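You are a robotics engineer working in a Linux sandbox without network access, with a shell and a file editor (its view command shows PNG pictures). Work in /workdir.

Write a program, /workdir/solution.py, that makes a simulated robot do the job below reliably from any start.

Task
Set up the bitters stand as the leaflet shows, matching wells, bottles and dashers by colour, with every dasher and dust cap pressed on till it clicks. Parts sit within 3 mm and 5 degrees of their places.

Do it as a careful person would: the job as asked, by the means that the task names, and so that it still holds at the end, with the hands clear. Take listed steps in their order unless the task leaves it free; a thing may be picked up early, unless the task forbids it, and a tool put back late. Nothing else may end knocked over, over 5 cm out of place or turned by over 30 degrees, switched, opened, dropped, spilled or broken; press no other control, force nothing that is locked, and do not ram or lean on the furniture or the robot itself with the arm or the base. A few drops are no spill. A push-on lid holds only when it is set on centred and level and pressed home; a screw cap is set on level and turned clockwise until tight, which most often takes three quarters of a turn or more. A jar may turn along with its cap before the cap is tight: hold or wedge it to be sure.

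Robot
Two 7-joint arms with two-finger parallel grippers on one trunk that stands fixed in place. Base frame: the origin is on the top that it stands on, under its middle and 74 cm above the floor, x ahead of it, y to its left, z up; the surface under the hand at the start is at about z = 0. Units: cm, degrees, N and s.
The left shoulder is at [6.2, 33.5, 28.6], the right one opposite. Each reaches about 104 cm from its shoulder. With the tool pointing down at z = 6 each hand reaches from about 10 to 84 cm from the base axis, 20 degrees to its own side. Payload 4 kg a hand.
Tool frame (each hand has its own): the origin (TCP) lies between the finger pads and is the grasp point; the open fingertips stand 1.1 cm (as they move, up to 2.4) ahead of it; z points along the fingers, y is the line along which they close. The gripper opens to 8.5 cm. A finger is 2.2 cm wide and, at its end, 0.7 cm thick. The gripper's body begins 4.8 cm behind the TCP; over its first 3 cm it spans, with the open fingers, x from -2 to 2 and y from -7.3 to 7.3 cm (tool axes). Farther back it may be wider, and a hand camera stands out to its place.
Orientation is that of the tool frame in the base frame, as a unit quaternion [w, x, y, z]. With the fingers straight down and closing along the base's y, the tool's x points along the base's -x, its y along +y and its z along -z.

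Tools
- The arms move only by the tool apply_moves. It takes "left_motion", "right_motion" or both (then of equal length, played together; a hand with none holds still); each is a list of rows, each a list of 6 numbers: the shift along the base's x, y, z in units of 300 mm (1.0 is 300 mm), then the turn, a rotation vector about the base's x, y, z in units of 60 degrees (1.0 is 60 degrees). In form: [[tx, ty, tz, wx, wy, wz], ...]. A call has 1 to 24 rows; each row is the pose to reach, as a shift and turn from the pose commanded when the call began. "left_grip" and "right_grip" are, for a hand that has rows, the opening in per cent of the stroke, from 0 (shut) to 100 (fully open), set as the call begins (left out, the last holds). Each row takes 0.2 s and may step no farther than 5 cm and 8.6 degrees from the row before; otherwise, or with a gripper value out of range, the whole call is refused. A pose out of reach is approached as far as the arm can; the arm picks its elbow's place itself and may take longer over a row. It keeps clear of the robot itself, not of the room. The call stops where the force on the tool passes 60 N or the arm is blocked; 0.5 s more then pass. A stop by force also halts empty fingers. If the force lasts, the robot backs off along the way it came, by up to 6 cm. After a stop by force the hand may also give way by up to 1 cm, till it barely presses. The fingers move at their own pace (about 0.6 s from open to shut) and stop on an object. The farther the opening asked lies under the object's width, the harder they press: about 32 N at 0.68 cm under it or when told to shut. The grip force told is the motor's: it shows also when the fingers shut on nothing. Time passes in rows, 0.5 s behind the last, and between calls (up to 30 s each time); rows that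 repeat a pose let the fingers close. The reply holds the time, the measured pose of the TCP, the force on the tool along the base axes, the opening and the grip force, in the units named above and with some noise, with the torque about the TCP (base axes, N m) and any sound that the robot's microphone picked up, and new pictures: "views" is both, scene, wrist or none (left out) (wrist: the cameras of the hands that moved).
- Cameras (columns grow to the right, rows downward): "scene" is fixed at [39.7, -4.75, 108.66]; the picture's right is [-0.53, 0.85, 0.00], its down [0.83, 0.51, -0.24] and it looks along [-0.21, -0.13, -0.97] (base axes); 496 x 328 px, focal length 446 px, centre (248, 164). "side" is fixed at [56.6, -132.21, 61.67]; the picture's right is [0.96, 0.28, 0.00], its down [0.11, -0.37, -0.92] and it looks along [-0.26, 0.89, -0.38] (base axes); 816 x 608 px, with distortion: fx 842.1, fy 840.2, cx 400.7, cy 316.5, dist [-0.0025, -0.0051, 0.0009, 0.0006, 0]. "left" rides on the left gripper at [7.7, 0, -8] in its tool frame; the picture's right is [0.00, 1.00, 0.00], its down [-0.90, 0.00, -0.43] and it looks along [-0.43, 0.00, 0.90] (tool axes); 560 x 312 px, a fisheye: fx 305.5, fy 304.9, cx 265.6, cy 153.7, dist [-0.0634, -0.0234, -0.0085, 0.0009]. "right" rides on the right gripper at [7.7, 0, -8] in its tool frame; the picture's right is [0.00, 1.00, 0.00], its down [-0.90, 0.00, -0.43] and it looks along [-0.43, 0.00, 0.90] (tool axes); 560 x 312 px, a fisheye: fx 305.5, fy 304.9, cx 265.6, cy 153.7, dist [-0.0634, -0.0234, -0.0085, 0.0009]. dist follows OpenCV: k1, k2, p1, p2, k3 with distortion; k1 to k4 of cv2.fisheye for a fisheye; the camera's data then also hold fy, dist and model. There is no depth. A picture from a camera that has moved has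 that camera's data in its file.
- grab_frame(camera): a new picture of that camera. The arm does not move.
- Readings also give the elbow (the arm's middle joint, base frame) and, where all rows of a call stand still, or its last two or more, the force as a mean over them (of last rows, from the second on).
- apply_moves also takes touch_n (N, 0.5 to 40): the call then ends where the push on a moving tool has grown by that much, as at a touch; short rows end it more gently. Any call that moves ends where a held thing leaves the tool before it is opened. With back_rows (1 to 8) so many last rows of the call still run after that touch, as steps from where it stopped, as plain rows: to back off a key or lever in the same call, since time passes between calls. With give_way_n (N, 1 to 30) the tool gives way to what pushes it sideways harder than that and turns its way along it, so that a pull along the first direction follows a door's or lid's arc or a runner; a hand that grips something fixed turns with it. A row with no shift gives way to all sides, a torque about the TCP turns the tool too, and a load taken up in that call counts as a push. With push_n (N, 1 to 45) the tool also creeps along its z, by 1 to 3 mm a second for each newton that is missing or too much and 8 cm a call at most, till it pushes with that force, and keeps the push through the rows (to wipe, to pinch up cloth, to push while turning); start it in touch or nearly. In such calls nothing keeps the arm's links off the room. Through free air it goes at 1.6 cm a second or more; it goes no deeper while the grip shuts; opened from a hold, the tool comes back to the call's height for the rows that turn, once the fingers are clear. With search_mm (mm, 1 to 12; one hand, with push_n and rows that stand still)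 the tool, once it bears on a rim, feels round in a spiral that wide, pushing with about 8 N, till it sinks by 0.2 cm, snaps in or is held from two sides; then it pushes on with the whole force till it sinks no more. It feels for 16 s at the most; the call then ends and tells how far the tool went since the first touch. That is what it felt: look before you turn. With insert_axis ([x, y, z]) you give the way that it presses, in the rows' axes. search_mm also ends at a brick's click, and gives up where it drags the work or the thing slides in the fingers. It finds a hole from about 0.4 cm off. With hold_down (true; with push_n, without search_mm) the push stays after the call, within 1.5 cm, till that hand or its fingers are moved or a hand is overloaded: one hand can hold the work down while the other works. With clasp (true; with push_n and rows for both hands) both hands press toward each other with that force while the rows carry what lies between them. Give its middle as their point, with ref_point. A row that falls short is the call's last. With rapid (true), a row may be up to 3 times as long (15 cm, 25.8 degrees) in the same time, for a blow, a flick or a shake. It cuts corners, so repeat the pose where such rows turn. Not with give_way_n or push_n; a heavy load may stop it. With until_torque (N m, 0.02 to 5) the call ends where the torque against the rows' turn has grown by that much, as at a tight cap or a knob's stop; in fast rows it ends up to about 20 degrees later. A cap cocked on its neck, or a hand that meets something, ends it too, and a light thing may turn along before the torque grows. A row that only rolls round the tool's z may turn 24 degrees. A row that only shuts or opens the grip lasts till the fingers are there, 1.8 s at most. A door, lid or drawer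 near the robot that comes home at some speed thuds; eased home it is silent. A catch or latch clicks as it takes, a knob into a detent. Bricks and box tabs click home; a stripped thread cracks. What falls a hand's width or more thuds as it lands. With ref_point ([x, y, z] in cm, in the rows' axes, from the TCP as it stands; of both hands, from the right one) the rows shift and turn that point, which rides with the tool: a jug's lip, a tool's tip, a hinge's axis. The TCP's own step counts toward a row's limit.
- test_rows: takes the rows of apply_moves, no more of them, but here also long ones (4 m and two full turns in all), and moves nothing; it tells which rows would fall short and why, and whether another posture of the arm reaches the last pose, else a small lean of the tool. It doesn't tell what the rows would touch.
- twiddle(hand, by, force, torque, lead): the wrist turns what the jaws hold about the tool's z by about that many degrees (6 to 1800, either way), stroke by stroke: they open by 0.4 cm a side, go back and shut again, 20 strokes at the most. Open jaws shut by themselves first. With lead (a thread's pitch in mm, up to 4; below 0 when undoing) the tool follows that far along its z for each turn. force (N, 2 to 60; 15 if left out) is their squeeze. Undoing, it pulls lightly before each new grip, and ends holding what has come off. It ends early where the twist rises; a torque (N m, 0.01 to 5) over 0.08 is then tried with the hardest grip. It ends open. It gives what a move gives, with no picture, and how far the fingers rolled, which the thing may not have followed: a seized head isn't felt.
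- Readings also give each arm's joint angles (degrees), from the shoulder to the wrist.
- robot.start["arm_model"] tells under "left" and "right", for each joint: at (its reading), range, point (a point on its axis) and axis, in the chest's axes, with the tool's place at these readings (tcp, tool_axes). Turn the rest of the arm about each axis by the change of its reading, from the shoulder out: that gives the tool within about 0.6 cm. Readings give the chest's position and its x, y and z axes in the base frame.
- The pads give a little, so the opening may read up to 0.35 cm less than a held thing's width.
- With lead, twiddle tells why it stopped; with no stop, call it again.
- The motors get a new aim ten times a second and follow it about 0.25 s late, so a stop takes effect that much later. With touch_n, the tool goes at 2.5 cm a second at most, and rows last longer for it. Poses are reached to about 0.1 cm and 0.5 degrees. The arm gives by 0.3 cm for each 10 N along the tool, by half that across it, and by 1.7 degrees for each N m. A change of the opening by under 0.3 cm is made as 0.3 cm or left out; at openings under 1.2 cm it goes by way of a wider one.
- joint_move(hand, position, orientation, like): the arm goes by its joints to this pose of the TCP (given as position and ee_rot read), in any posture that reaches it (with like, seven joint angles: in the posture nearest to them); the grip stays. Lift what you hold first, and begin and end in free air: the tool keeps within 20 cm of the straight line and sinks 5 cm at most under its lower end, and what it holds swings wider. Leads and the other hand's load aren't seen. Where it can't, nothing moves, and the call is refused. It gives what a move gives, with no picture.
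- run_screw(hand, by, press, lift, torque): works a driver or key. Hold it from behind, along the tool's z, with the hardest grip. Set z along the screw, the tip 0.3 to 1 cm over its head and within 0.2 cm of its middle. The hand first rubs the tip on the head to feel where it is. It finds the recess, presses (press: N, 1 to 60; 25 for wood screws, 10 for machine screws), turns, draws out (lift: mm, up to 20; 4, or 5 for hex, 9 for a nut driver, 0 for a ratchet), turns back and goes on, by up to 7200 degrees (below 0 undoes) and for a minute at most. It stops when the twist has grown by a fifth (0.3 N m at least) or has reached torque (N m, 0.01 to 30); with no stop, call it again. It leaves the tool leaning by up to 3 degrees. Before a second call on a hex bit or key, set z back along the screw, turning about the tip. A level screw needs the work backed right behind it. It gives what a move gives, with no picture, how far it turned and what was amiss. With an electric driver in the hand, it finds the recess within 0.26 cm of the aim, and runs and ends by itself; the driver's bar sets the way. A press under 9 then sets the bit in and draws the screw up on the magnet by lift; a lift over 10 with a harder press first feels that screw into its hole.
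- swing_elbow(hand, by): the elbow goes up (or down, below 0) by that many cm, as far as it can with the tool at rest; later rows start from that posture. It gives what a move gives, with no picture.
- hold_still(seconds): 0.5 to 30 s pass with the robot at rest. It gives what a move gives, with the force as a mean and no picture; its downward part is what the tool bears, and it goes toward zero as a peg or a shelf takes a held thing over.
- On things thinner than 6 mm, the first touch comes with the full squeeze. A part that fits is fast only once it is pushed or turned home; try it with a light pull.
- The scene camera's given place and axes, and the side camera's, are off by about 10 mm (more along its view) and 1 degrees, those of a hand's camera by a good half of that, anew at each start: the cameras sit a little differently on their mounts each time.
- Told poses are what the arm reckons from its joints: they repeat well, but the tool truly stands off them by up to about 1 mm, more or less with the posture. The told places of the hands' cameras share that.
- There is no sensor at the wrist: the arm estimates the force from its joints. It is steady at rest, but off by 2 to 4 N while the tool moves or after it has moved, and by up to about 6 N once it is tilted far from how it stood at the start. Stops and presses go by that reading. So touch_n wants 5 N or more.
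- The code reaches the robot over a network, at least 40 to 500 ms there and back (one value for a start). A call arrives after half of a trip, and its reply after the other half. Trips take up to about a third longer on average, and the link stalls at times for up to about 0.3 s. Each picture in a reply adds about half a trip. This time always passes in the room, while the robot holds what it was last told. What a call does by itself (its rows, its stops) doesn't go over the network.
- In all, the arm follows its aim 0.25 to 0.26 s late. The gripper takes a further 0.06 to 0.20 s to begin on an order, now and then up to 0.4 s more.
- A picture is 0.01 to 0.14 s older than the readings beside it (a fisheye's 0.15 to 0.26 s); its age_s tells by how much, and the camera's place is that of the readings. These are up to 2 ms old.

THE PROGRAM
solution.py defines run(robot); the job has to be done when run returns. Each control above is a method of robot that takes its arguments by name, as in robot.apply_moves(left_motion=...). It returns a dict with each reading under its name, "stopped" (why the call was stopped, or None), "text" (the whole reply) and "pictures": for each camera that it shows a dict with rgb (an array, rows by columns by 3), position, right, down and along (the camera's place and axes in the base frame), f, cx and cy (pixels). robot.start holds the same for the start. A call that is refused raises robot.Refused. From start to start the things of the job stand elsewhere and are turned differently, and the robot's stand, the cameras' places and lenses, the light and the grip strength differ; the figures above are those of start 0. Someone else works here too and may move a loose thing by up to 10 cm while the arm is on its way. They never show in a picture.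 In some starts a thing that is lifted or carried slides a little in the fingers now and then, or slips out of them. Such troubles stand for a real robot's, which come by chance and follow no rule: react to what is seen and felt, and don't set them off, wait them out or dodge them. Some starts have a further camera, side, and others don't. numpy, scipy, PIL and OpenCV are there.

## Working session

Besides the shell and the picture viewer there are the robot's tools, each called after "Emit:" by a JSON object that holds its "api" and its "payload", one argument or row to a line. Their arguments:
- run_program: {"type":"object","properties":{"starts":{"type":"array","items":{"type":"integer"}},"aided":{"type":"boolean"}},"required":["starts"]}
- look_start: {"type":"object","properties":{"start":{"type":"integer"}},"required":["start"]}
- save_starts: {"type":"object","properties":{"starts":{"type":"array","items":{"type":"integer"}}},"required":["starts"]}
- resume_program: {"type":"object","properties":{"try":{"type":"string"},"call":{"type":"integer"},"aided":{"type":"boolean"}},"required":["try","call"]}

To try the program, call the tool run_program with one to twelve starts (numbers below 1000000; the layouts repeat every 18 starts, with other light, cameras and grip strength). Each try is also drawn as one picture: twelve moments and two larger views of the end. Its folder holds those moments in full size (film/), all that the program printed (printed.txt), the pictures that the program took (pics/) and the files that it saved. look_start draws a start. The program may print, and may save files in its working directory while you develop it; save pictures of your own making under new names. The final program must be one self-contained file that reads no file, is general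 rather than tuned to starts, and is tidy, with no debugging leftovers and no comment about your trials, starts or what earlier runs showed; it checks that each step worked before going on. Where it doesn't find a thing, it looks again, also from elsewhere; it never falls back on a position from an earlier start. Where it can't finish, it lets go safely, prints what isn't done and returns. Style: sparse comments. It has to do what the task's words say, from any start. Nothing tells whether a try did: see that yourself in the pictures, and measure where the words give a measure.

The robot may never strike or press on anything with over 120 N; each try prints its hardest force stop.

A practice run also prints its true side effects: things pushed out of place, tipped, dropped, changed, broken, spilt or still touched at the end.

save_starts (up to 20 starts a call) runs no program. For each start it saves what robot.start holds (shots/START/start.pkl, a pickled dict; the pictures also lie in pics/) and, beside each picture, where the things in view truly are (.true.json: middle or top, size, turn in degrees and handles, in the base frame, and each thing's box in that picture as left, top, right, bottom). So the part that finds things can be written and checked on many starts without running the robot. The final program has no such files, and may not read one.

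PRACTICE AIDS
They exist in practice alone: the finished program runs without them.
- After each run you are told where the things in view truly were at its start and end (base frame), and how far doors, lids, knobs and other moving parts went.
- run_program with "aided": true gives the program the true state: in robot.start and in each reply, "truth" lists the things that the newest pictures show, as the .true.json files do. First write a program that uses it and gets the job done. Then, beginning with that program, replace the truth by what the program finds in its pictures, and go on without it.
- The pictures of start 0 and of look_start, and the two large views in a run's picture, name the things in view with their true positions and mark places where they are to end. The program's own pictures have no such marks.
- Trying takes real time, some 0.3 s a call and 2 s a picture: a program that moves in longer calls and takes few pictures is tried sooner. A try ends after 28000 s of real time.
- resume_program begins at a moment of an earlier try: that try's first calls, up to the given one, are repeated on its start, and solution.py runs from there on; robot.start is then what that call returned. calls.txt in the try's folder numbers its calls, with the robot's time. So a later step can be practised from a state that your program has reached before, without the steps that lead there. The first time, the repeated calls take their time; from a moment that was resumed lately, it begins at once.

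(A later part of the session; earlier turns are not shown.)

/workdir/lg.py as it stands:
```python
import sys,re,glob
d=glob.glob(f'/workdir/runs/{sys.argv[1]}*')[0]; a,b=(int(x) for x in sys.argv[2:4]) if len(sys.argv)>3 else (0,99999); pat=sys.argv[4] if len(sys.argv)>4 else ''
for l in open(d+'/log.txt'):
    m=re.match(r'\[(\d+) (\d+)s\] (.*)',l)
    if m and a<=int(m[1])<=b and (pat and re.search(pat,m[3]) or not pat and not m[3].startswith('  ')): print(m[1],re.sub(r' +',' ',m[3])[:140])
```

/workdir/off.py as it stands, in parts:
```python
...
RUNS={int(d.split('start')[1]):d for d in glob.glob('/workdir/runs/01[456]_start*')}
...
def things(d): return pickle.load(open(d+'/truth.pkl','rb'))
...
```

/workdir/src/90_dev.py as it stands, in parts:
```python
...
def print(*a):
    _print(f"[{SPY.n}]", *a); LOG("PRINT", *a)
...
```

Emit:
{"api": "run_program", "payload": {
  "starts": [36,37,39,40,41,44,48,53]
}}

```text
start 36: the program ran to its end; ended at 373 s after 216 calls; force stops 0; side effects: none; picture: runs/029_start36/film.png
truly, at the start (base frame, cm): bitters stand middle [27.5, -4.1, 2.1], turned -44.0 degrees; red bitters bottle middle [7.2, -8.4, 6.8], turned -96.0 degrees; green bitters bottle middle [11.7, 20.4, 6.8], turned 31.0 degrees; yellow bitters bottle middle [1.3, 13.4, 6.8], turned 135.0 degrees; purple bitters bottle middle [10.0, 0.2, 6.8], turned -137.0 degrees; red dasher middle [32.5, -21.8, 3.0], turned 101.0 degrees; dust cap middle [48.5, -25.8, 1.1], turned 154.0 degrees; green dasher middle [19.8, -18.5, 3.0], turned -2.0 degrees; dust cap middle [45.3, -19.9, 1.1], turned 112.0 degrees; yellow dasher middle [40.1, -47.6, 3.0], turned 103.0 degrees; dust cap middle [44.3, -24.4, 1.1], turned 92.0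 degrees; purple dasher middle [32.8, -29.6, 3.6], turned 135.0 degrees; dust cap middle [53.0, -26.5, 1.1], turned 146.0 degrees; white button middle [53.6, -51.1, 0.9], turned -45.0 degrees; red button middle [57.5, -54.9, 0.9], turned -45.0 degrees; yellow button middle [61.4, -58.8, 0.9], turned -45.0 degrees
truly, at the end (base frame, cm): bitters stand middle [27.5, -4.1, 2.1], turned -44.0 degrees; red bitters bottle middle [7.2, -8.4, 6.8], turned -96.0 degrees; green bitters bottle middle [11.7, 20.4, 6.8], turned 31.0 degrees; yellow bitters bottle middle [1.3, 13.4, 6.8], turned 135.0 degrees; purple bitters bottle middle [10.0, 0.2, 6.8], turned -137.0 degrees; red dasher middle [32.5, -21.8, 3.0], turned 101.0 degrees; dust cap middle [48.5, -25.8, 1.1], turned 154.0 degrees; green dasher middle [19.8, -18.5, 3.0], turned -2.0 degrees; dust cap middle [45.3, -19.9, 1.1], turned 112.0 degrees; yellow dasher middle [40.1, -47.6, 3.0], turned 103.0 degrees; dust cap middle [44.3, -24.4, 1.1], turned 92.0 degrees; purple dasher middle [32.8, -29.6, 3.6], turned 135.0 degrees; dust cap middle [55.1, -34.9, 1.1], turned -153.0 degrees
[216] Not done: the bottle for the red well.
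[216] Not done: the bottle for the green well.
[216] Not done: the bottle for the yellow well.
[216] Not done: the bottle for the purple well.
[216] Not done: the dasher for the red well.
[216] Not done: the dasher for the green well.
[216] Not done: the dasher for the yellow well.
[216] Not done: the dasher for the purple well.
[216] Not done: the dust cap for the red well.
[216] Not done: the dust cap for the green well.
[216] Not done: the dust cap for the yellow well.
[216] Not done: the dust cap for the purple well.
[216] end: home 0, sim 373s real 388s cpu 50s

start 37: the program ran to its end; ended at 339 s after 215 calls; force stops 0; side effects: none; picture: runs/029_start37/film.png
truly, at the start (base frame, cm): bitters stand middle [36.3, 3.6, 2.1], turned -88.0 degrees; red bitters bottle middle [15.3, 9.8, 6.8], turned 122.0 degrees; green bitters bottle middle [26.4, 32.5, 6.8], turned 2.0 degrees; yellow bitters bottle middle [16.5, 18.6, 6.8], turned -1.0 degrees; purple bitters bottle middle [27.5, 23.7, 6.8], turned -34.0 degrees; red dasher middle [26.5, -16.2, 3.0], turned 30.0 degrees; dust cap middle [44.2, -22.0, 1.1], turned 70.0 degrees; green dasher middle [28.4, -9.3, 3.0], turned -94.0 degrees; dust cap middle [28.2, -35.9, 1.1], turned 5.0 degrees; yellow dasher middle [8.1, -20.8, 3.0], turned 32.0 degrees; dust cap middle [49.3, -17.9, 1.1], turned -148.0 degrees; purple dasher middle [17.0, -7.6, 3.6], turned 92.0 degrees; dust cap middle [40.7, -18.6, 1.1], turned 34.0 degrees; leaflet middle [58.2, 14.4, 13.3], turned -83.0 degrees; nozzle middle [36.3, -48.6, 2.5], turned 172.0 degrees; nozzle rest middle [36.3, -49.5, 0.7], turned -90.0 degrees
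truly, at the end (base frame, cm): bitters stand middle [36.3, 3.6, 2.1], turned -88.0 degrees; red bitters bottle middle [15.3, 9.8, 6.8], turned 122.0 degrees; green bitters bottle middle [26.4, 32.5, 6.8], turned 2.0 degrees; yellow bitters bottle middle [16.5, 18.6, 6.8], turned -1.0 degrees; purple bitters bottle middle [27.5, 23.7, 6.8], turned -34.0 degrees; red dasher middle [26.5, -16.2, 3.0], turned 30.0 degrees; dust cap middle [44.2, -22.0, 1.1], turned 70.0 degrees; green dasher middle [28.4, -9.3, 3.0], turned -94.0 degrees; dust cap middle [28.2, -35.9, 1.1], turned 5.0 degrees; yellow dasher middle [8.1, -20.8, 3.0], turned 32.0 degrees; dust cap middle [56.0, -25.0, 1.1], turned -6.0 degrees; purple dasher middle [17.0, -7.6, 3.6], turned 92.0 degrees; dust cap middle [40.7, -18.6, 1.1], turned 34.0 degrees
[215] Not done: the bottle for the red well.
[215] Not done: the bottle for the green well.
[215] Not done: the bottle for the yellow well.
[215] Not done: the bottle for the purple well.
[215] Not done: the dasher for the red well.
[215] Not done: the dasher for the green well.
[215] Not done: the dasher for the yellow well.
[215] Not done: the dasher for the purple well.
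[215] Not done: the dust cap for the red well.
[215] Not done: the dust cap for the green well.
[215] Not done: the dust cap for the yellow well.
[215] Not done: the dust cap for the purple well.
[215] end: home 0, sim 339s real 389s cpu 54s

start 39: the program ran to its end; ended at 385 s after 212 calls; force stops 0; side effects: none; picture: runs/029_start39/film.png
truly, at the start (base frame, cm): bitters stand middle [32.0, -3.2, 2.1], turned -88.0 degrees; red bitters bottle middle [12.8, 13.1, 6.8], turned 125.0 degrees; green bitters bottle middle [26.7, 33.0, 6.8], turned 97.0 degrees; yellow bitters bottle middle [8.5, 24.3, 6.8], turned -171.0 degrees; purple bitters bottle middle [39.3, 19.9, 6.8], turned -46.0 degrees; red dasher middle [29.1, -22.8, 3.0], turned -155.0 degrees; dust cap middle [41.7, -18.9, 1.1], turned 123.0 degrees; green dasher middle [21.3, -9.8, 3.0], turned 75.0 degrees; dust cap middle [39.3, -36.8, 1.1], turned -154.0 degrees; yellow dasher middle [30.4, -34.9, 1.3], turned -91.0 degrees; dust cap middle [51.2, -22.6, 1.1], turned -123.0 degrees; purple dasher middle [16.1, -18.4, 3.0], turned 147.0 degrees; dust cap middle [37.4, -27.3, 1.1], turned -175.0 degrees; leaflet middle [58.5, 3.0, 13.3], turned -95.0 degrees; nozzle middle [36.3, -58.6, 2.5], turned 172.0 degrees; nozzle rest middle [36.3, -59.5, 0.7], turned -90.0 degrees
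truly, at the end (base frame, cm): 
[212] Not done: the bottle for the red well.
[212] Not done: the bottle for the green well.
[212] Not done: the bottle for the yellow well.
[212] Not done: the bottle for the purple well.
[212] Not done: the dasher for the red well.
[212] Not done: the dasher for the green well.
[212] Not done: the dasher for the yellow well.
[212] Not done: the dasher for the purple well.
[212] Not done: the dust cap for the red well.
[212] Not done: the dust cap for the green well.
[212] Not done: the dust cap for the yellow well.
[212] Not done: the dust cap for the purple well.
[212] end: home 0, sim 385s real 408s cpu 53s

start 40: the program ran to its end; ended at 380 s after 206 calls; force stops 0; side effects: none; picture: runs/029_start40/film.png
truly, at the start (base frame, cm): bitters stand middle [42.1, 0.7, 2.1], turned 93.0 degrees; red bitters bottle middle [18.2, 7.3, 6.8], turned 58.0 degrees; green bitters bottle middle [23.0, 21.3, 6.8], turned -77.0 degrees; yellow bitters bottle middle [27.4, 41.7, 6.8], turned 47.0 degrees; purple bitters bottle middle [29.9, 13.8, 6.8], turned 83.0 degrees; red dasher middle [16.5, -18.7, 3.0], turned -88.0 degrees; dust cap middle [27.6, -12.9, 1.1], turned -13.0 degrees; green dasher middle [11.0, 6.8, 3.0], turned -71.0 degrees; dust cap middle [44.8, -18.6, 1.1], turned 43.0 degrees; yellow dasher middle [28.3, -28.5, 3.0], turned -99.0 degrees; dust cap middle [32.9, -10.2, 1.1], turned 83.0 degrees; purple dasher middle [27.5, -2.6, 3.0], turned 49.0 degrees; dust cap middle [42.6, -32.9, 1.1], turned -53.0 degrees; leaflet middle [59.1, 3.9, 13.3], turned -92.0 degrees; nozzle middle [36.3, -48.6, 2.5], turned 172.0 degrees; nozzle rest middle [36.3, -49.5, 0.7], turned -90.0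 degrees
truly, at the end (base frame, cm): bitters stand middle [42.1, 0.7, 2.1], turned 93.0 degrees; red bitters bottle middle [18.2, 7.3, 6.8], turned 58.0 degrees; green bitters bottle middle [23.0, 21.3, 6.8], turned -77.0 degrees; yellow bitters bottle middle [27.4, 41.7, 6.8], turned 47.0 degrees; purple bitters bottle middle [29.9, 13.8, 6.8], turned 83.0 degrees; red dasher middle [16.5, -18.7, 3.0], turned -88.0 degrees; dust cap middle [27.6, -12.9, 1.1], turned -13.0 degrees; green dasher middle [11.0, 6.8, 3.0], turned -71.0 degrees; dust cap middle [44.8, -18.6, 1.1], turned 43.0 degrees; yellow dasher middle [28.3, -28.5, 3.0], turned -99.0 degrees; dust cap middle [51.0, 36.9, 1.1], turned -132.0 degrees; purple dasher middle [27.5, -2.6, 3.0], turned 49.0 degrees; dust cap middle [42.6, -32.9, 1.1], turned -53.0 degrees
[206] Not done: the bottle for the red well.
[206] Not done: the bottle for the green well.
[206] Not done: the bottle for the yellow well.
[206] Not done: the bottle for the purple well.
[206] Not done: the dasher for the red well.
[206] Not done: the dasher for the green well.
[206] Not done: the dasher for the yellow well.
[206] Not done: the dasher for the purple well.
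[206] Not done: the dust cap for the red well.
[206] Not done: the dust cap for the green well.
[206] Not done: the dust cap for the yellow well.
[206] Not done: the dust cap for the purple well.
[206] end: home 0, sim 380s real 414s cpu 59s

start 41: the program ran to its end; ended at 320 s after 198 calls; force stops 1, the hardest at 60 N; side effects: sodagun leaflet was pushed out of place; bit dust3 is still touched; sodagun leaflet is still touched; picture: runs/029_start41/film.png
truly, at the start (base frame, cm): bitters stand middle [39.4, 5.3, 2.1], turned -88.0 degrees; red bitters bottle middle [15.6, 29.6, 6.8], turned -131.0 degrees; green bitters bottle middle [32.8, 44.6, 6.8], turned -107.0 degrees; yellow bitters bottle middle [24.2, 38.2, 6.8], turned -70.0 degrees; purple bitters bottle middle [27.2, 16.2, 6.8], turned 5.0 degrees; red dasher middle [12.4, -10.7, 3.0], turned 161.0 degrees; dust cap middle [40.9, -22.3, 1.1], turned 98.0 degrees; green dasher middle [29.2, -7.1, 3.0], turned 142.0 degrees; dust cap middle [30.1, -15.6, 1.1], turned 93.0 degrees; yellow dasher middle [13.4, -21.2, 3.0], turned -20.0 degrees; dust cap middle [35.9, -21.6, 1.1], turned -171.0 degrees; purple dasher middle [30.6, -0.1, 3.0], turned -82.0 degrees; dust cap middle [48.1, -20.5, 1.1], turned 171.0 degrees; leaflet middle [59.3, 8.4, 13.3], turned -85.0 degrees; nozzle middle [36.3, -48.6, 2.5], turned 172.0 degrees; drying block middle [22.3, -17.0, 1.0], turned -90.0 degrees
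truly, at the end (base frame, cm): bitters stand middle [39.4, 5.3, 2.1], turned -88.0 degrees; red bitters bottle middle [15.6, 29.6, 6.8], turned -131.0 degrees; green bitters bottle middle [32.8, 44.6, 6.8], turned -107.0 degrees; yellow bitters bottle middle [24.2, 38.2, 6.8], turned -70.0 degrees; purple bitters bottle middle [27.2, 16.2, 6.8], turned 5.0 degrees; red dasher middle [12.4, -10.7, 3.0], turned 161.0 degrees; dust cap middle [40.9, -22.3, 1.1], turned 98.0 degrees; green dasher middle [29.2, -7.1, 3.0], turned 142.0 degrees; dust cap middle [30.1, -15.6, 1.1], turned 93.0 degrees; yellow dasher middle [13.4, -21.2, 3.0], turned -20.0 degrees; dust cap middle [35.9, -21.6, 1.1], turned -171.0 degrees; purple dasher middle [30.6, -0.1, 3.0], turned -82.0 degrees; dust cap middle [51.7, -33.0, 4.3], turned -41.0 degrees; nozzle middle [36.3, -48.6, 2.5], turned 172.0 degrees; nozzle rest middle [36.3, -49.5, 0.7], turned -90.0 degrees; blue button middle [27.6, -44.0, 0.9], turned -90.0 degrees
[162] Setback: the black dust cap did not come to rest.
[166] Setback: the right arm did not get there: it fell short.
[176] Setback: the right arm did not get there: stopped in row 4 (right hand): the arm was blocked (hand on something outside); the commanded pose is now the measured one.
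[180] Setback: the right arm did not get there: it fell short.
[188] Setback: the right arm did not get there: it fell short.
[193] Setback: the right arm did not get there: stopped in row 2 (right hand): the arm was blocked (hand on something outside); the commanded pose is now the measured one.
[198] Not done: the bottle for the red well.
[198] Not done: the bottle for the green well.
[198] Not done: the bottle for the yellow well.
[198] Not done: the bottle for the purple well.
[198] Not done: the dasher for the red well.
[198] Not done: the dasher for the green well.
[198] Not done: the dasher for the yellow well.
[198] Not done: the dasher for the purple well.
[198] Not done: the dust cap for the red well.
[198] Not done: the dust cap for the green well.
[198] Not done: the dust cap for the yellow well.
[198] Not done: the dust cap for the purple well.
[198] end: home 0, sim 320s real 384s cpu 52s

start 44: the program ran to its end; ended at 437 s after 265 calls; force stops 0; side effects: none; picture: runs/029_start44/film.png
truly, at the start (base frame, cm): bitters stand middle [36.4, -9.4, 2.1], turned -102.0 degrees; red bitters bottle middle [18.0, 12.1, 6.8], turned 101.0 degrees; green bitters bottle middle [33.4, 29.5, 6.8], turned -2.0 degrees; yellow bitters bottle middle [18.2, 35.0, 6.8], turned -16.0 degrees; purple bitters bottle middle [34.4, 17.0, 6.8], turned 136.0 degrees; red dasher middle [18.4, -26.3, 3.0], turned -15.0 degrees; dust cap middle [36.5, -27.6, 1.1], turned -44.0 degrees; green dasher middle [25.0, -3.9, 3.0], turned 141.0 degrees; dust cap middle [37.8, -38.3, 1.1], turned -34.0 degrees; yellow dasher middle [28.3, -46.4, 1.3], turned -163.0 degrees; dust cap middle [42.0, -28.9, 1.1], turned 108.0 degrees; purple dasher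 middle [22.5, -15.0, 3.0], turned 16.0 degrees; dust cap middle [45.3, -32.9, 1.1], turned -133.0 degrees; leaflet middle [61.3, -7.9, 13.3], turned -92.0 degrees; nozzle middle [36.3, -58.6, 2.5], turned 172.0 degrees; nozzle rest middle [36.3, -59.5, 0.7], turned -90.0 degrees
truly, at the end (base frame, cm): bitters stand middle [36.4, -9.4, 2.1], turned -102.0 degrees; red bitters bottle middle [18.0, 12.1, 6.8], turned 101.0 degrees; green bitters bottle middle [33.4, 29.5, 6.8], turned -2.0 degrees; yellow bitters bottle middle [18.2, 35.0, 6.8], turned -16.0 degrees; purple bitters bottle middle [34.4, 17.0, 6.8], turned 136.0 degrees; red dasher middle [18.4, -26.3, 3.0], turned -15.0 degrees; dust cap middle [49.0, -39.0, 1.1], turned -143.0 degrees; green dasher middle [25.0, -3.9, 3.0], turned 141.0 degrees; dust cap middle [37.8, -38.3, 1.1], turned -34.0 degrees; yellow dasher middle [28.3, -46.4, 1.3], turned -163.0 degrees; dust cap middle [42.0, -28.9, 1.1], turned 108.0 degrees; purple dasher middle [22.5, -15.0, 3.0], turned 16.0 degrees; dust cap middle [37.7, -33.2, 1.1], turned -132.0 degrees
[127] Setback: the fingers did not close on the black dust cap.
[265] Not done: the bottle for the red well.
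[265] Not done: the bottle for the green well.
[265] Not done: the bottle for the yellow well.
[265] Not done: the bottle for the purple well.
[265] Not done: the dasher for the red well.
[265] Not done: the dasher for the green well.
[265] Not done: the dasher for the yellow well.
[265] Not done: the dasher for the purple well.
[265] Not done: the dust cap for the red well.
[265] Not done: the dust cap for the green well.
[265] Not done: the dust cap for the yellow well.
[265] Not done: the dust cap for the purple well.
[265] end: home 0, sim 437s real 454s cpu 71s

start 48: the program ran to its end; ended at 499 s after 297 calls; force stops 0; side effects: none; picture: runs/029_start48/film.png
truly, at the start (base frame, cm): bitters stand middle [36.0, -15.5, 2.1], turned -84.0 degrees; red bitters bottle middle [11.7, 5.8, 6.8], turned -86.0 degrees; green bitters bottle middle [39.8, 22.5, 6.8], turned -61.0 degrees; yellow bitters bottle middle [12.2, 18.0, 6.8], turned 106.0 degrees; purple bitters bottle middle [26.1, 5.0, 6.8], turned 4.0 degrees; red dasher middle [26.3, -32.8, 1.4], turned -92.0 degrees; dust cap middle [32.9, -41.8, 1.1], turned 75.0 degrees; green dasher middle [28.1, -21.2, 1.4], turned -60.0 degrees; dust cap middle [38.8, -39.7, 1.1], turned 58.0 degrees; yellow dasher middle [28.7, -37.6, 3.0], turned 50.0 degrees; dust cap middle [46.2, -44.7, 1.1], turned -178.0 degrees; purple dasher middle [18.6, -29.4, 3.6], turned 86.0 degrees; dust cap middle [27.3, -49.2, 1.1], turned -24.0 degrees; leaflet middle [56.3, -20.4, 13.3], turned -90.0 degrees; nozzle middle [36.3, -68.6, 2.5], turned 172.0 degrees; blue button middle [27.6, -64.0, 0.9], turned -90.0 degrees
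truly, at the end (base frame, cm): bitters stand middle [36.0, -15.5, 2.1], turned -84.0 degrees; red bitters bottle middle [11.7, 5.8, 6.8], turned -86.0 degrees; green bitters bottle middle [39.8, 22.5, 6.8], turned -61.0 degrees; yellow bitters bottle middle [12.2, 18.0, 6.8], turned 106.0 degrees; purple bitters bottle middle [26.1, 5.0, 6.8], turned 4.0 degrees; red dasher middle [26.3, -32.8, 1.4], turned -92.0 degrees; dust cap middle [32.9, -41.8, 1.1], turned 75.0 degrees; green dasher middle [28.1, -21.2, 1.4], turned -60.0 degrees; dust cap middle [38.8, -39.7, 1.1], turned 58.0 degrees; yellow dasher middle [28.7, -37.6, 3.0], turned 50.0 degrees; dust cap middle [46.2, -44.7, 1.1], turned -178.0 degrees; purple dasher middle [18.6, -29.4, 3.6], turned 86.0 degrees; dust cap middle [13.4, -12.1, 0.6], turned 70.0 degrees
[153] Setback: the fingers did not close on the black dust cap.
[297] Not done: the bottle for the red well.
[297] Not done: the bottle for the green well.
[297] Not done: the bottle for the yellow well.
[297] Not done: the bottle for the purple well.
[297] Not done: the dasher for the red well.
[297] Not done: the dasher for the green well.
[297] Not done: the dasher for the yellow well.
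[297] Not done: the dasher for the purple well.
[297] Not done: the dust cap for the red well.
[297] Not done: the dust cap for the green well.
[297] Not done: the dust cap for the yellow well.
[297] Not done: the dust cap for the purple well.
[297] end: home 0, sim 499s real 492s cpu 70s

start 53: the program ran to its end; ended at 351 s after 230 calls; force stops 0; side effects: none; picture: runs/029_start53/film.png
truly, at the start (base frame, cm): bitters stand middle [47.4, 5.0, 2.1], turned 4.0 degrees; red bitters bottle middle [27.7, -24.5, 6.8], turned -80.0 degrees; green bitters bottle middle [11.4, 5.1, 6.8], turned 90.0 degrees; yellow bitters bottle middle [6.2, -15.6, 6.8], turned -166.0 degrees; purple bitters bottle middle [25.4, 9.7, 6.8], turned 126.0 degrees; red dasher middle [74.9, -4.7, 3.0], turned -14.0 degrees; dust cap middle [54.2, -2.5, 1.1], turned -120.0 degrees; green dasher middle [50.5, -2.6, 1.3], turned 2.0 degrees; dust cap middle [76.3, 0.6, 1.1], turned 148.0 degrees; yellow dasher middle [68.5, -9.2, 3.6], turned -173.0 degrees; dust cap middle [70.6, -2.9, 1.1], turned -76.0 degrees; purple dasher middle [56.0, -2.9, 1.3], turned -1.0 degrees; dust cap middle [71.8, 9.2, 1.1], turned -129.0 degrees; leaflet middle [46.5, 28.1, 13.3], turned 0.0 degrees; drying block middle [59.9, -10.2, 1.0], turned 7.0 degrees
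truly, at the end (base frame, cm): bitters stand middle [47.4, 5.0, 2.1], turned 4.0 degrees; red bitters bottle middle [27.7, -24.5, 6.8], turned -80.0 degrees; green bitters bottle middle [11.4, 5.1, 6.8], turned 90.0 degrees; yellow bitters bottle middle [6.2, -15.6, 6.8], turned -166.0 degrees; purple bitters bottle middle [25.4, 9.7, 6.8], turned 126.0 degrees; red dasher middle [74.9, -4.7, 3.0], turned -14.0 degrees; dust cap middle [54.2, -2.5, 1.1], turned -120.0 degrees; green dasher middle [50.5, -2.6, 1.3], turned 2.0 degrees; dust cap middle [76.3, 0.6, 1.1], turned 148.0 degrees; yellow dasher middle [68.5, -9.2, 3.6], turned -173.0 degrees; dust cap middle [70.6, -2.9, 1.1], turned -76.0 degrees; purple dasher middle [56.0, -2.9, 1.3], turned -1.0 degrees; dust cap middle [39.0, -10.1, 1.1], turned -24.0 degrees
[230] Not done: the bottle for the red well.
[230] Not done: the bottle for the green well.
[230] Not done: the bottle for the yellow well.
[230] Not done: the bottle for the purple well.
[230] Not done: the dasher for the red well.
[230] Not done: the dasher for the green well.
[230] Not done: the dasher for the yellow well.
[230] Not done: the dasher for the purple well.
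[230] Not done: the dust cap for the red well.
[230] Not done: the dust cap for the green well.
[230] Not done: the dust cap for the yellow well.
[230] Not done: the dust cap for the purple well.
[230] end: home 0, sim 351s real 388s cpu 50s
```

View /workdir/runs/029_start41/film.png

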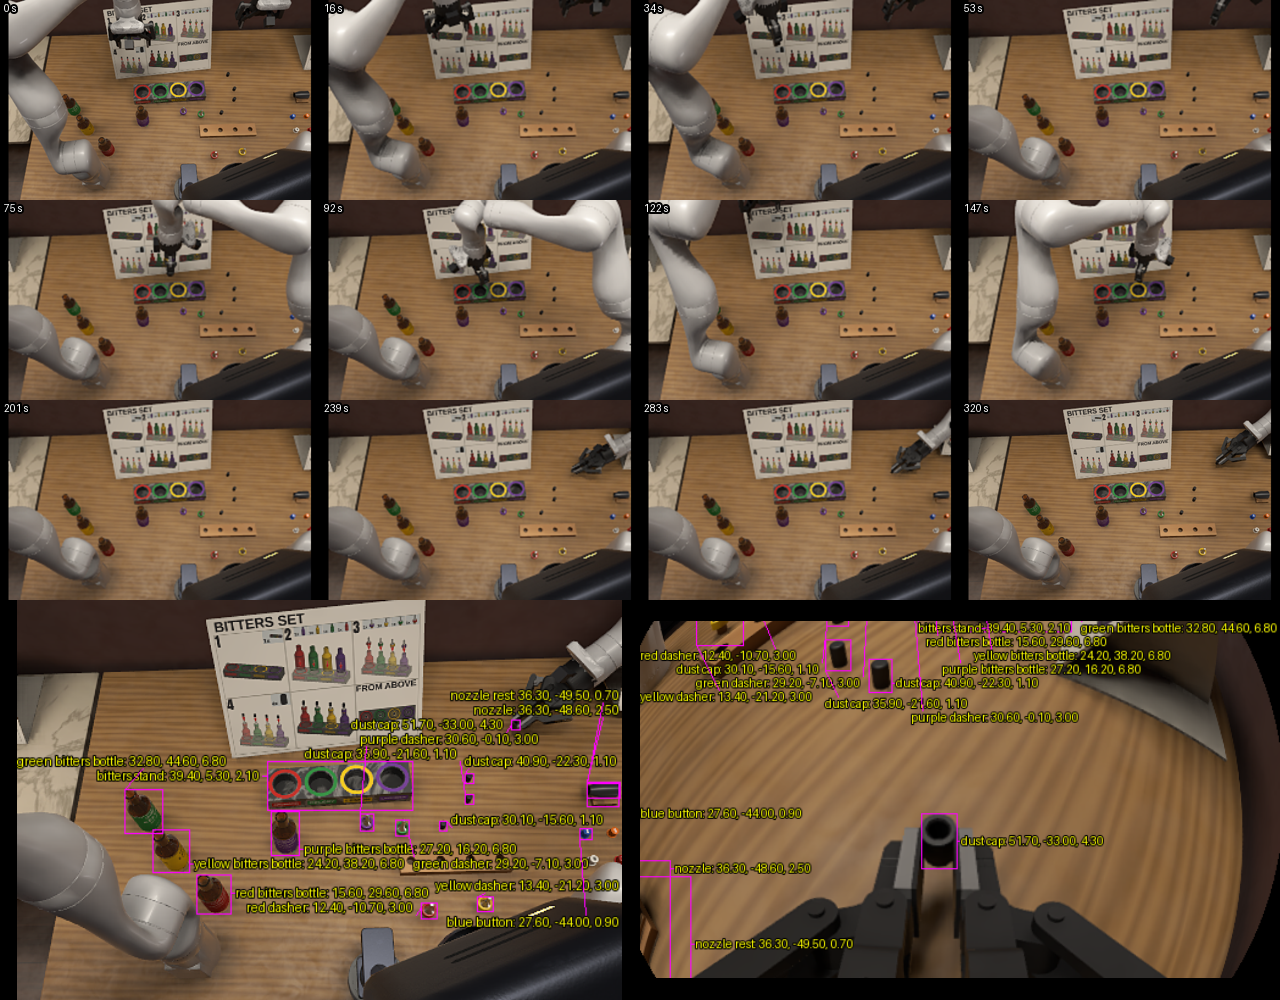

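```bash
cd /workdir && python3 lg.py 029_start41 108 200; python3 lg.py 029_start44 108 130;  python3 lg.py 029_start48 125 156; cat > /tmp/c6.py <<'E'
from off import *
for s in sorted(RUNS):
    T=things(RUNS[s]); seen=set(); o=[]
    for t in T:
        n=t['name']
        if any(w in n for w in('bottle','dasher','dust','stand','drying','button')): continue
        k=(n,tuple(np.round(t['centre'])))
        if k in seen: continue
        seen.add(k); o.append(f"{n} {np.round(t['centre']).astype(int).tolist()} {np.round(t['size']).astype(int).tolist()} {t['yaw']:.0f}")
    print(s%18,'; '.join(o).replace(', ',','))
E
./py /tmp/c6.py | cut -c1-420
```

```text
110 fit_stand [ 39.35 5.29 271.96] [0.47, 0.35, 0.17, -0.32, -0.15, 0.71] 3558 0.85
110 fit_stand [ 39.37 5.25 271.99] 6321 0.83
110 check red bottle -0.28 0.19
110 check green bottle -0.32 0.2
110 check yellow bottle -0.31 0.19
110 check purple bottle -0.23 0.2
110 block [ 22.4 -16.9 90. ] 0.75659746
110 stock 12 
110 shift black dust cap [ 48. -31. 0.] 285.0
121 pick black dust cap right [ 48.1 -21.5 2.8 90. -30. ] 3.5 6.8
122 track black dust cap [ 0.01 -0.04 -0.01] 0.85 0.98
125 track black dust cap [0. 0.02 0.01] 0.95 0.85
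126 grip 1.28 42.3 [-0.36 0. 1.06]
135 apply_moves the right wrist leant on something, up to 7 N
137 load [-0.1 -0. -0.02] 0.0 0.94 1.28
138 apply_moves the right wrist leant on something, up to 12 N
139 apply_moves the right wrist leant on something, up to 8 N
139 set down 0.6211864669046627 1.2
142 now [ 48.24 -31.99 0.64] [-0.26 0.97 0. ]
142 shift black dust cap [ 48. -31. 0.] None
148 pick black dust cap right [ 47.7 -30. 2.8 285. -30. ] 3.5 6.8
149 track black dust cap [-0.76 0.02 -0. ] 0.91 0.98
152 track black dust cap [-0.05 0. 0.04] 0.91 0.95
153 grip 1.24 41.5 [-0.69 -0.1 2.87]
157 swing_elbow the right wrist leant on something, up to 5 N
159 load [0.02 0.01 0.03] 0.0 0.94 1.24
160 apply_moves the right wrist leant on something, up to 16 N
161 apply_moves the right wrist leant on something, up to 25 N
162 apply_moves the right wrist leant on something, up to 43 N
162 PRINT Setback: the black dust cap did not come to rest.
163 hold_still the right wrist leant on something, up to 44 N
164 hold_still the right wrist leant on something, up to 44 N
166 apply_moves the right wrist leant on something, up to 44 N
166 PRINT Setback: the right arm did not get there: it fell short.
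167 hold_still the right wrist leant on something, up to 5 N
168 hold_still the right wrist leant on something, up to 5 N
170 apply_moves the right wrist leant on something, up to 5 N
171 apply_moves the right wrist leant on something, up to 8 N
173 load [-0.02 -0.02 0.01] -0.0 0.93 1.24
174 apply_moves the right wrist leant on something, up to 23 N
175 apply_moves the right wrist leant on something, up to 57 N
176 apply_moves the right wrist leant on something, up to 73 N stopped in row 4 (right hand): the arm was blocked (hand on something outside); t
176 PRINT Setback: the right arm did not get there: stopped in row 4 (right hand): the arm was blocked (hand on something outside); the commande
177 hold_still the right wrist leant on something, up to 126 N stopped (right hand): the force on the tool passed its limit at 60 N (the reading
178 hold_still the right wrist leant on something, up to 28 N
180 apply_moves the right wrist leant on something, up to 28 N
180 PRINT Setback: the right arm did not get there: it fell short.
181 hold_still the right wrist leant on something, up to 5 N
182 hold_still the right wrist leant on something, up to 5 N
184 apply_moves the right wrist leant on something, up to 5 N
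185 apply_moves the right wrist leant on something, up to 10 N
187 load [-0.01 0.01 0.01] -0.0 0.93 1.24
188 apply_moves the right wrist leant on something, up to 53 N
188 PRINT Setback: the right arm did not get there: it fell short.
189 hold_still the right wrist leant on something, up to 40 N
190 hold_still the right wrist leant on something, up to 39 N
192 apply_moves the right wrist leant on something, up to 39 N
193 apply_moves the right wrist leant on something, up to 116 N stopped in row 2 (right hand): the arm was blocked (hand on something outside); 
193 PRINT Setback: the right arm did not get there: stopped in row 2 (right hand): the arm was blocked (hand on something outside); the commande
194 hold_still the right wrist leant on something, up to 55 N stopped (right hand): the arm was blocked (hand on something outside); the command
195 hold_still the right wrist leant on something, up to 11 N
197 apply_moves the right wrist leant on something, up to 61 N stopped in row 2 (right hand): the arm was blocked (hand on something outside); t
198 apply_moves the right wrist leant on something, up to 69 N stopped in row 6 (right hand): the arm was blocked (hand on something outside); t
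198 PRINT Not done: the bottle for the red well.
198 PRINT Not done: the bottle for the green well.
198 PRINT Not done: the bottle for the yellow well.
198 PRINT Not done: the bottle for the purple well.
198 PRINT Not done: the dasher for the red well.
198 PRINT Not done: the dasher for the green well.
198 PRINT Not done: the dasher for the yellow well.
198 PRINT Not done: the dasher for the purple well.
198 PRINT Not done: the dust cap for the red well.
198 PRINT Not done: the dust cap for the green well.
198 PRINT Not done: the dust cap for the yellow well.
198 PRINT Not done: the dust cap for the purple well.
198 PRINT end: home 0, sim 320s real 384s cpu 52s
110 fit_stand [ 36.45 -9.46 257.49] [-0.41, -0.2, -1.55, -0.17, -0.36, 0.51] 3293 0.93
110 fit_stand [ 36.46 -9.46 257.55] 6705 0.92
110 check red bottle -0.28 0.24
110 check green bottle -0.31 0.24
110 check yellow bottle -0.31 0.22
110 check purple bottle -0.26 0.24
110 block [ 24.2 -30.1 90. ] 0.82530415
110 stock 12 
110 shift black dust cap [ 49. -39. 0.] 285.0
121 pick black dust cap right [ 45.3 -33.8 2.8 90. -30. ] 3.5 6.8
122 track black dust cap [ 0.02 -0.01 -0.01] 0.84 0.98
125 track black dust cap [ 0. 0.01 -0.01] 0.29 0.49
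126 grip 0.0 27.1 [-0.34 0.01 1.06]
127 PRINT Setback: the fingers did not close on the black dust cap.
125 track black dust cap [ 0.02 -0. 0.02] 0.92 0.84
126 grip 1.32 27.6 [-0.42 0.01 1.07]
136 load [ 0.04 -0.01 0.06] -0.0 0.94 1.32
138 set down 0.7975184700470102 0.0
141 now [ 41.73 -63.02 0.64] [ 0.26 0.97 -0. ]
141 shift black dust cap [ 42. -62. 0.] None
146 pick black dust cap right [ 42.3 -61. 2.8 255. -30. ] 3.5 6.8
147 track black dust cap [ 0.73 0.45 -0. ] 0.89 0.98
151 track black dust cap [ 0.02 -0.02 -0.02] 0.34 0.51
152 grip 0.0 21.3 [-0.68 0.02 2.97]
153 PRINT Setback: the fingers did not close on the black dust cap.
0 leaflet [42,8,13] [42,19,26] -42; nozzle [67,-44,2] [3,3,5] -143
1 leaflet [58,14,13] [42,19,26] -83; nozzle [36,-49,2] [3,3,5] 172; nozzle rest [36,-50,1] [5,5,1] -90
2 leaflet [59,-6,13] [42,19,26] -85; nozzle [36,-59,2] [3,3,5] 172; nozzle rest [36,-60,1] [5,5,1] -90
3 leaflet [58,3,13] [42,19,26] -95; nozzle [36,-59,2] [3,3,5] 172; nozzle rest [36,-60,1] [5,5,1] -90
4 leaflet [59,4,13] [42,19,26] -92; nozzle [36,-49,2] [3,3,5] 172; nozzle rest [36,-50,1] [5,5,1] -90
5 leaflet [59,8,13] [42,19,26] -85; nozzle [36,-49,2] [3,3,5] 172; nozzle rest [36,-50,1] [5,5,1] -90
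6 leaflet [54,6,13] [42,19,26] -86; nozzle [36,-44,2] [3,3,5] 172
7 leaflet [50,15,13] [42,19,26] -91; nozzle [36,-49,2] [3,3,5] 172; nozzle rest [36,-50,1] [5,5,1] -90
8 leaflet [61,-8,13] [42,19,26] -92; nozzle [36,-59,2] [3,3,5] 172; nozzle rest [36,-60,1] [5,5,1] -90
9 leaflet [60,14,13] [42,19,26] -89; nozzle [36,-44,2] [3,3,5] 172
10 leaflet [42,28,13] [42,19,26] 11
11 leaflet [56,0,13] [42,19,26] -92; nozzle [31,-59,2] [3,3,5] 172; nozzle rest [31,-60,1] [5,5,1] -90
12 nozzle [36,-69,2] [3,3,5] 172; leaflet [56,-20,13] [42,19,26] -90
13 leaflet [61,3,13] [42,19,26] -93; nozzle [36,-49,2] [3,3,5] 172; nozzle rest [36,-50,1] [5,5,1] -90
14 leaflet [49,16,13] [42,19,26] -85; nozzle [31,-44,2] [3,3,5] 172
15 leaflet [61,-10,13] [42,19,26] -87; nozzle [36,-59,2] [3,3,5] 172; nozzle rest [36,-60,1] [5,5,1] -90
16 leaflet [59,0,13] [42,19,26] -90; nozzle [36,-49,2] [3,3,5] 172; nozzle rest [36,-50,1] [5,5,1] -90
17 leaflet [46,28,13] [42,19,26] 0
```

```bash
cd /workdir && ls && ls src && wc -l src/*
```

```text
__pycache__
build.py
dev.py
exp.py
lg.py
motion.py
mounts.pkl
off.py
pics
py
rec.py
resume.txt
runs
scen
shots
solution.py
src
start0
sub.py
v
10_base.py
20_arm.py
30_picture.py
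35_fixtures.py
37_parts.py
40_room.py
45_routes.py
50_plans.py
55_eyes.py
60_job.py
90_dev.py
95_dev_scenario.py
  202 src/10_base.py
  173 src/20_arm.py
  106 src/30_picture.py
  176 src/35_fixtures.py
  173 src/37_parts.py
  154 src/40_room.py
   86 src/45_routes.py
  144 src/50_plans.py
  116 src/55_eyes.py
  356 src/60_job.py
   67 src/90_dev.py
   19 src/95_dev_scenario.py
 1772 total
```

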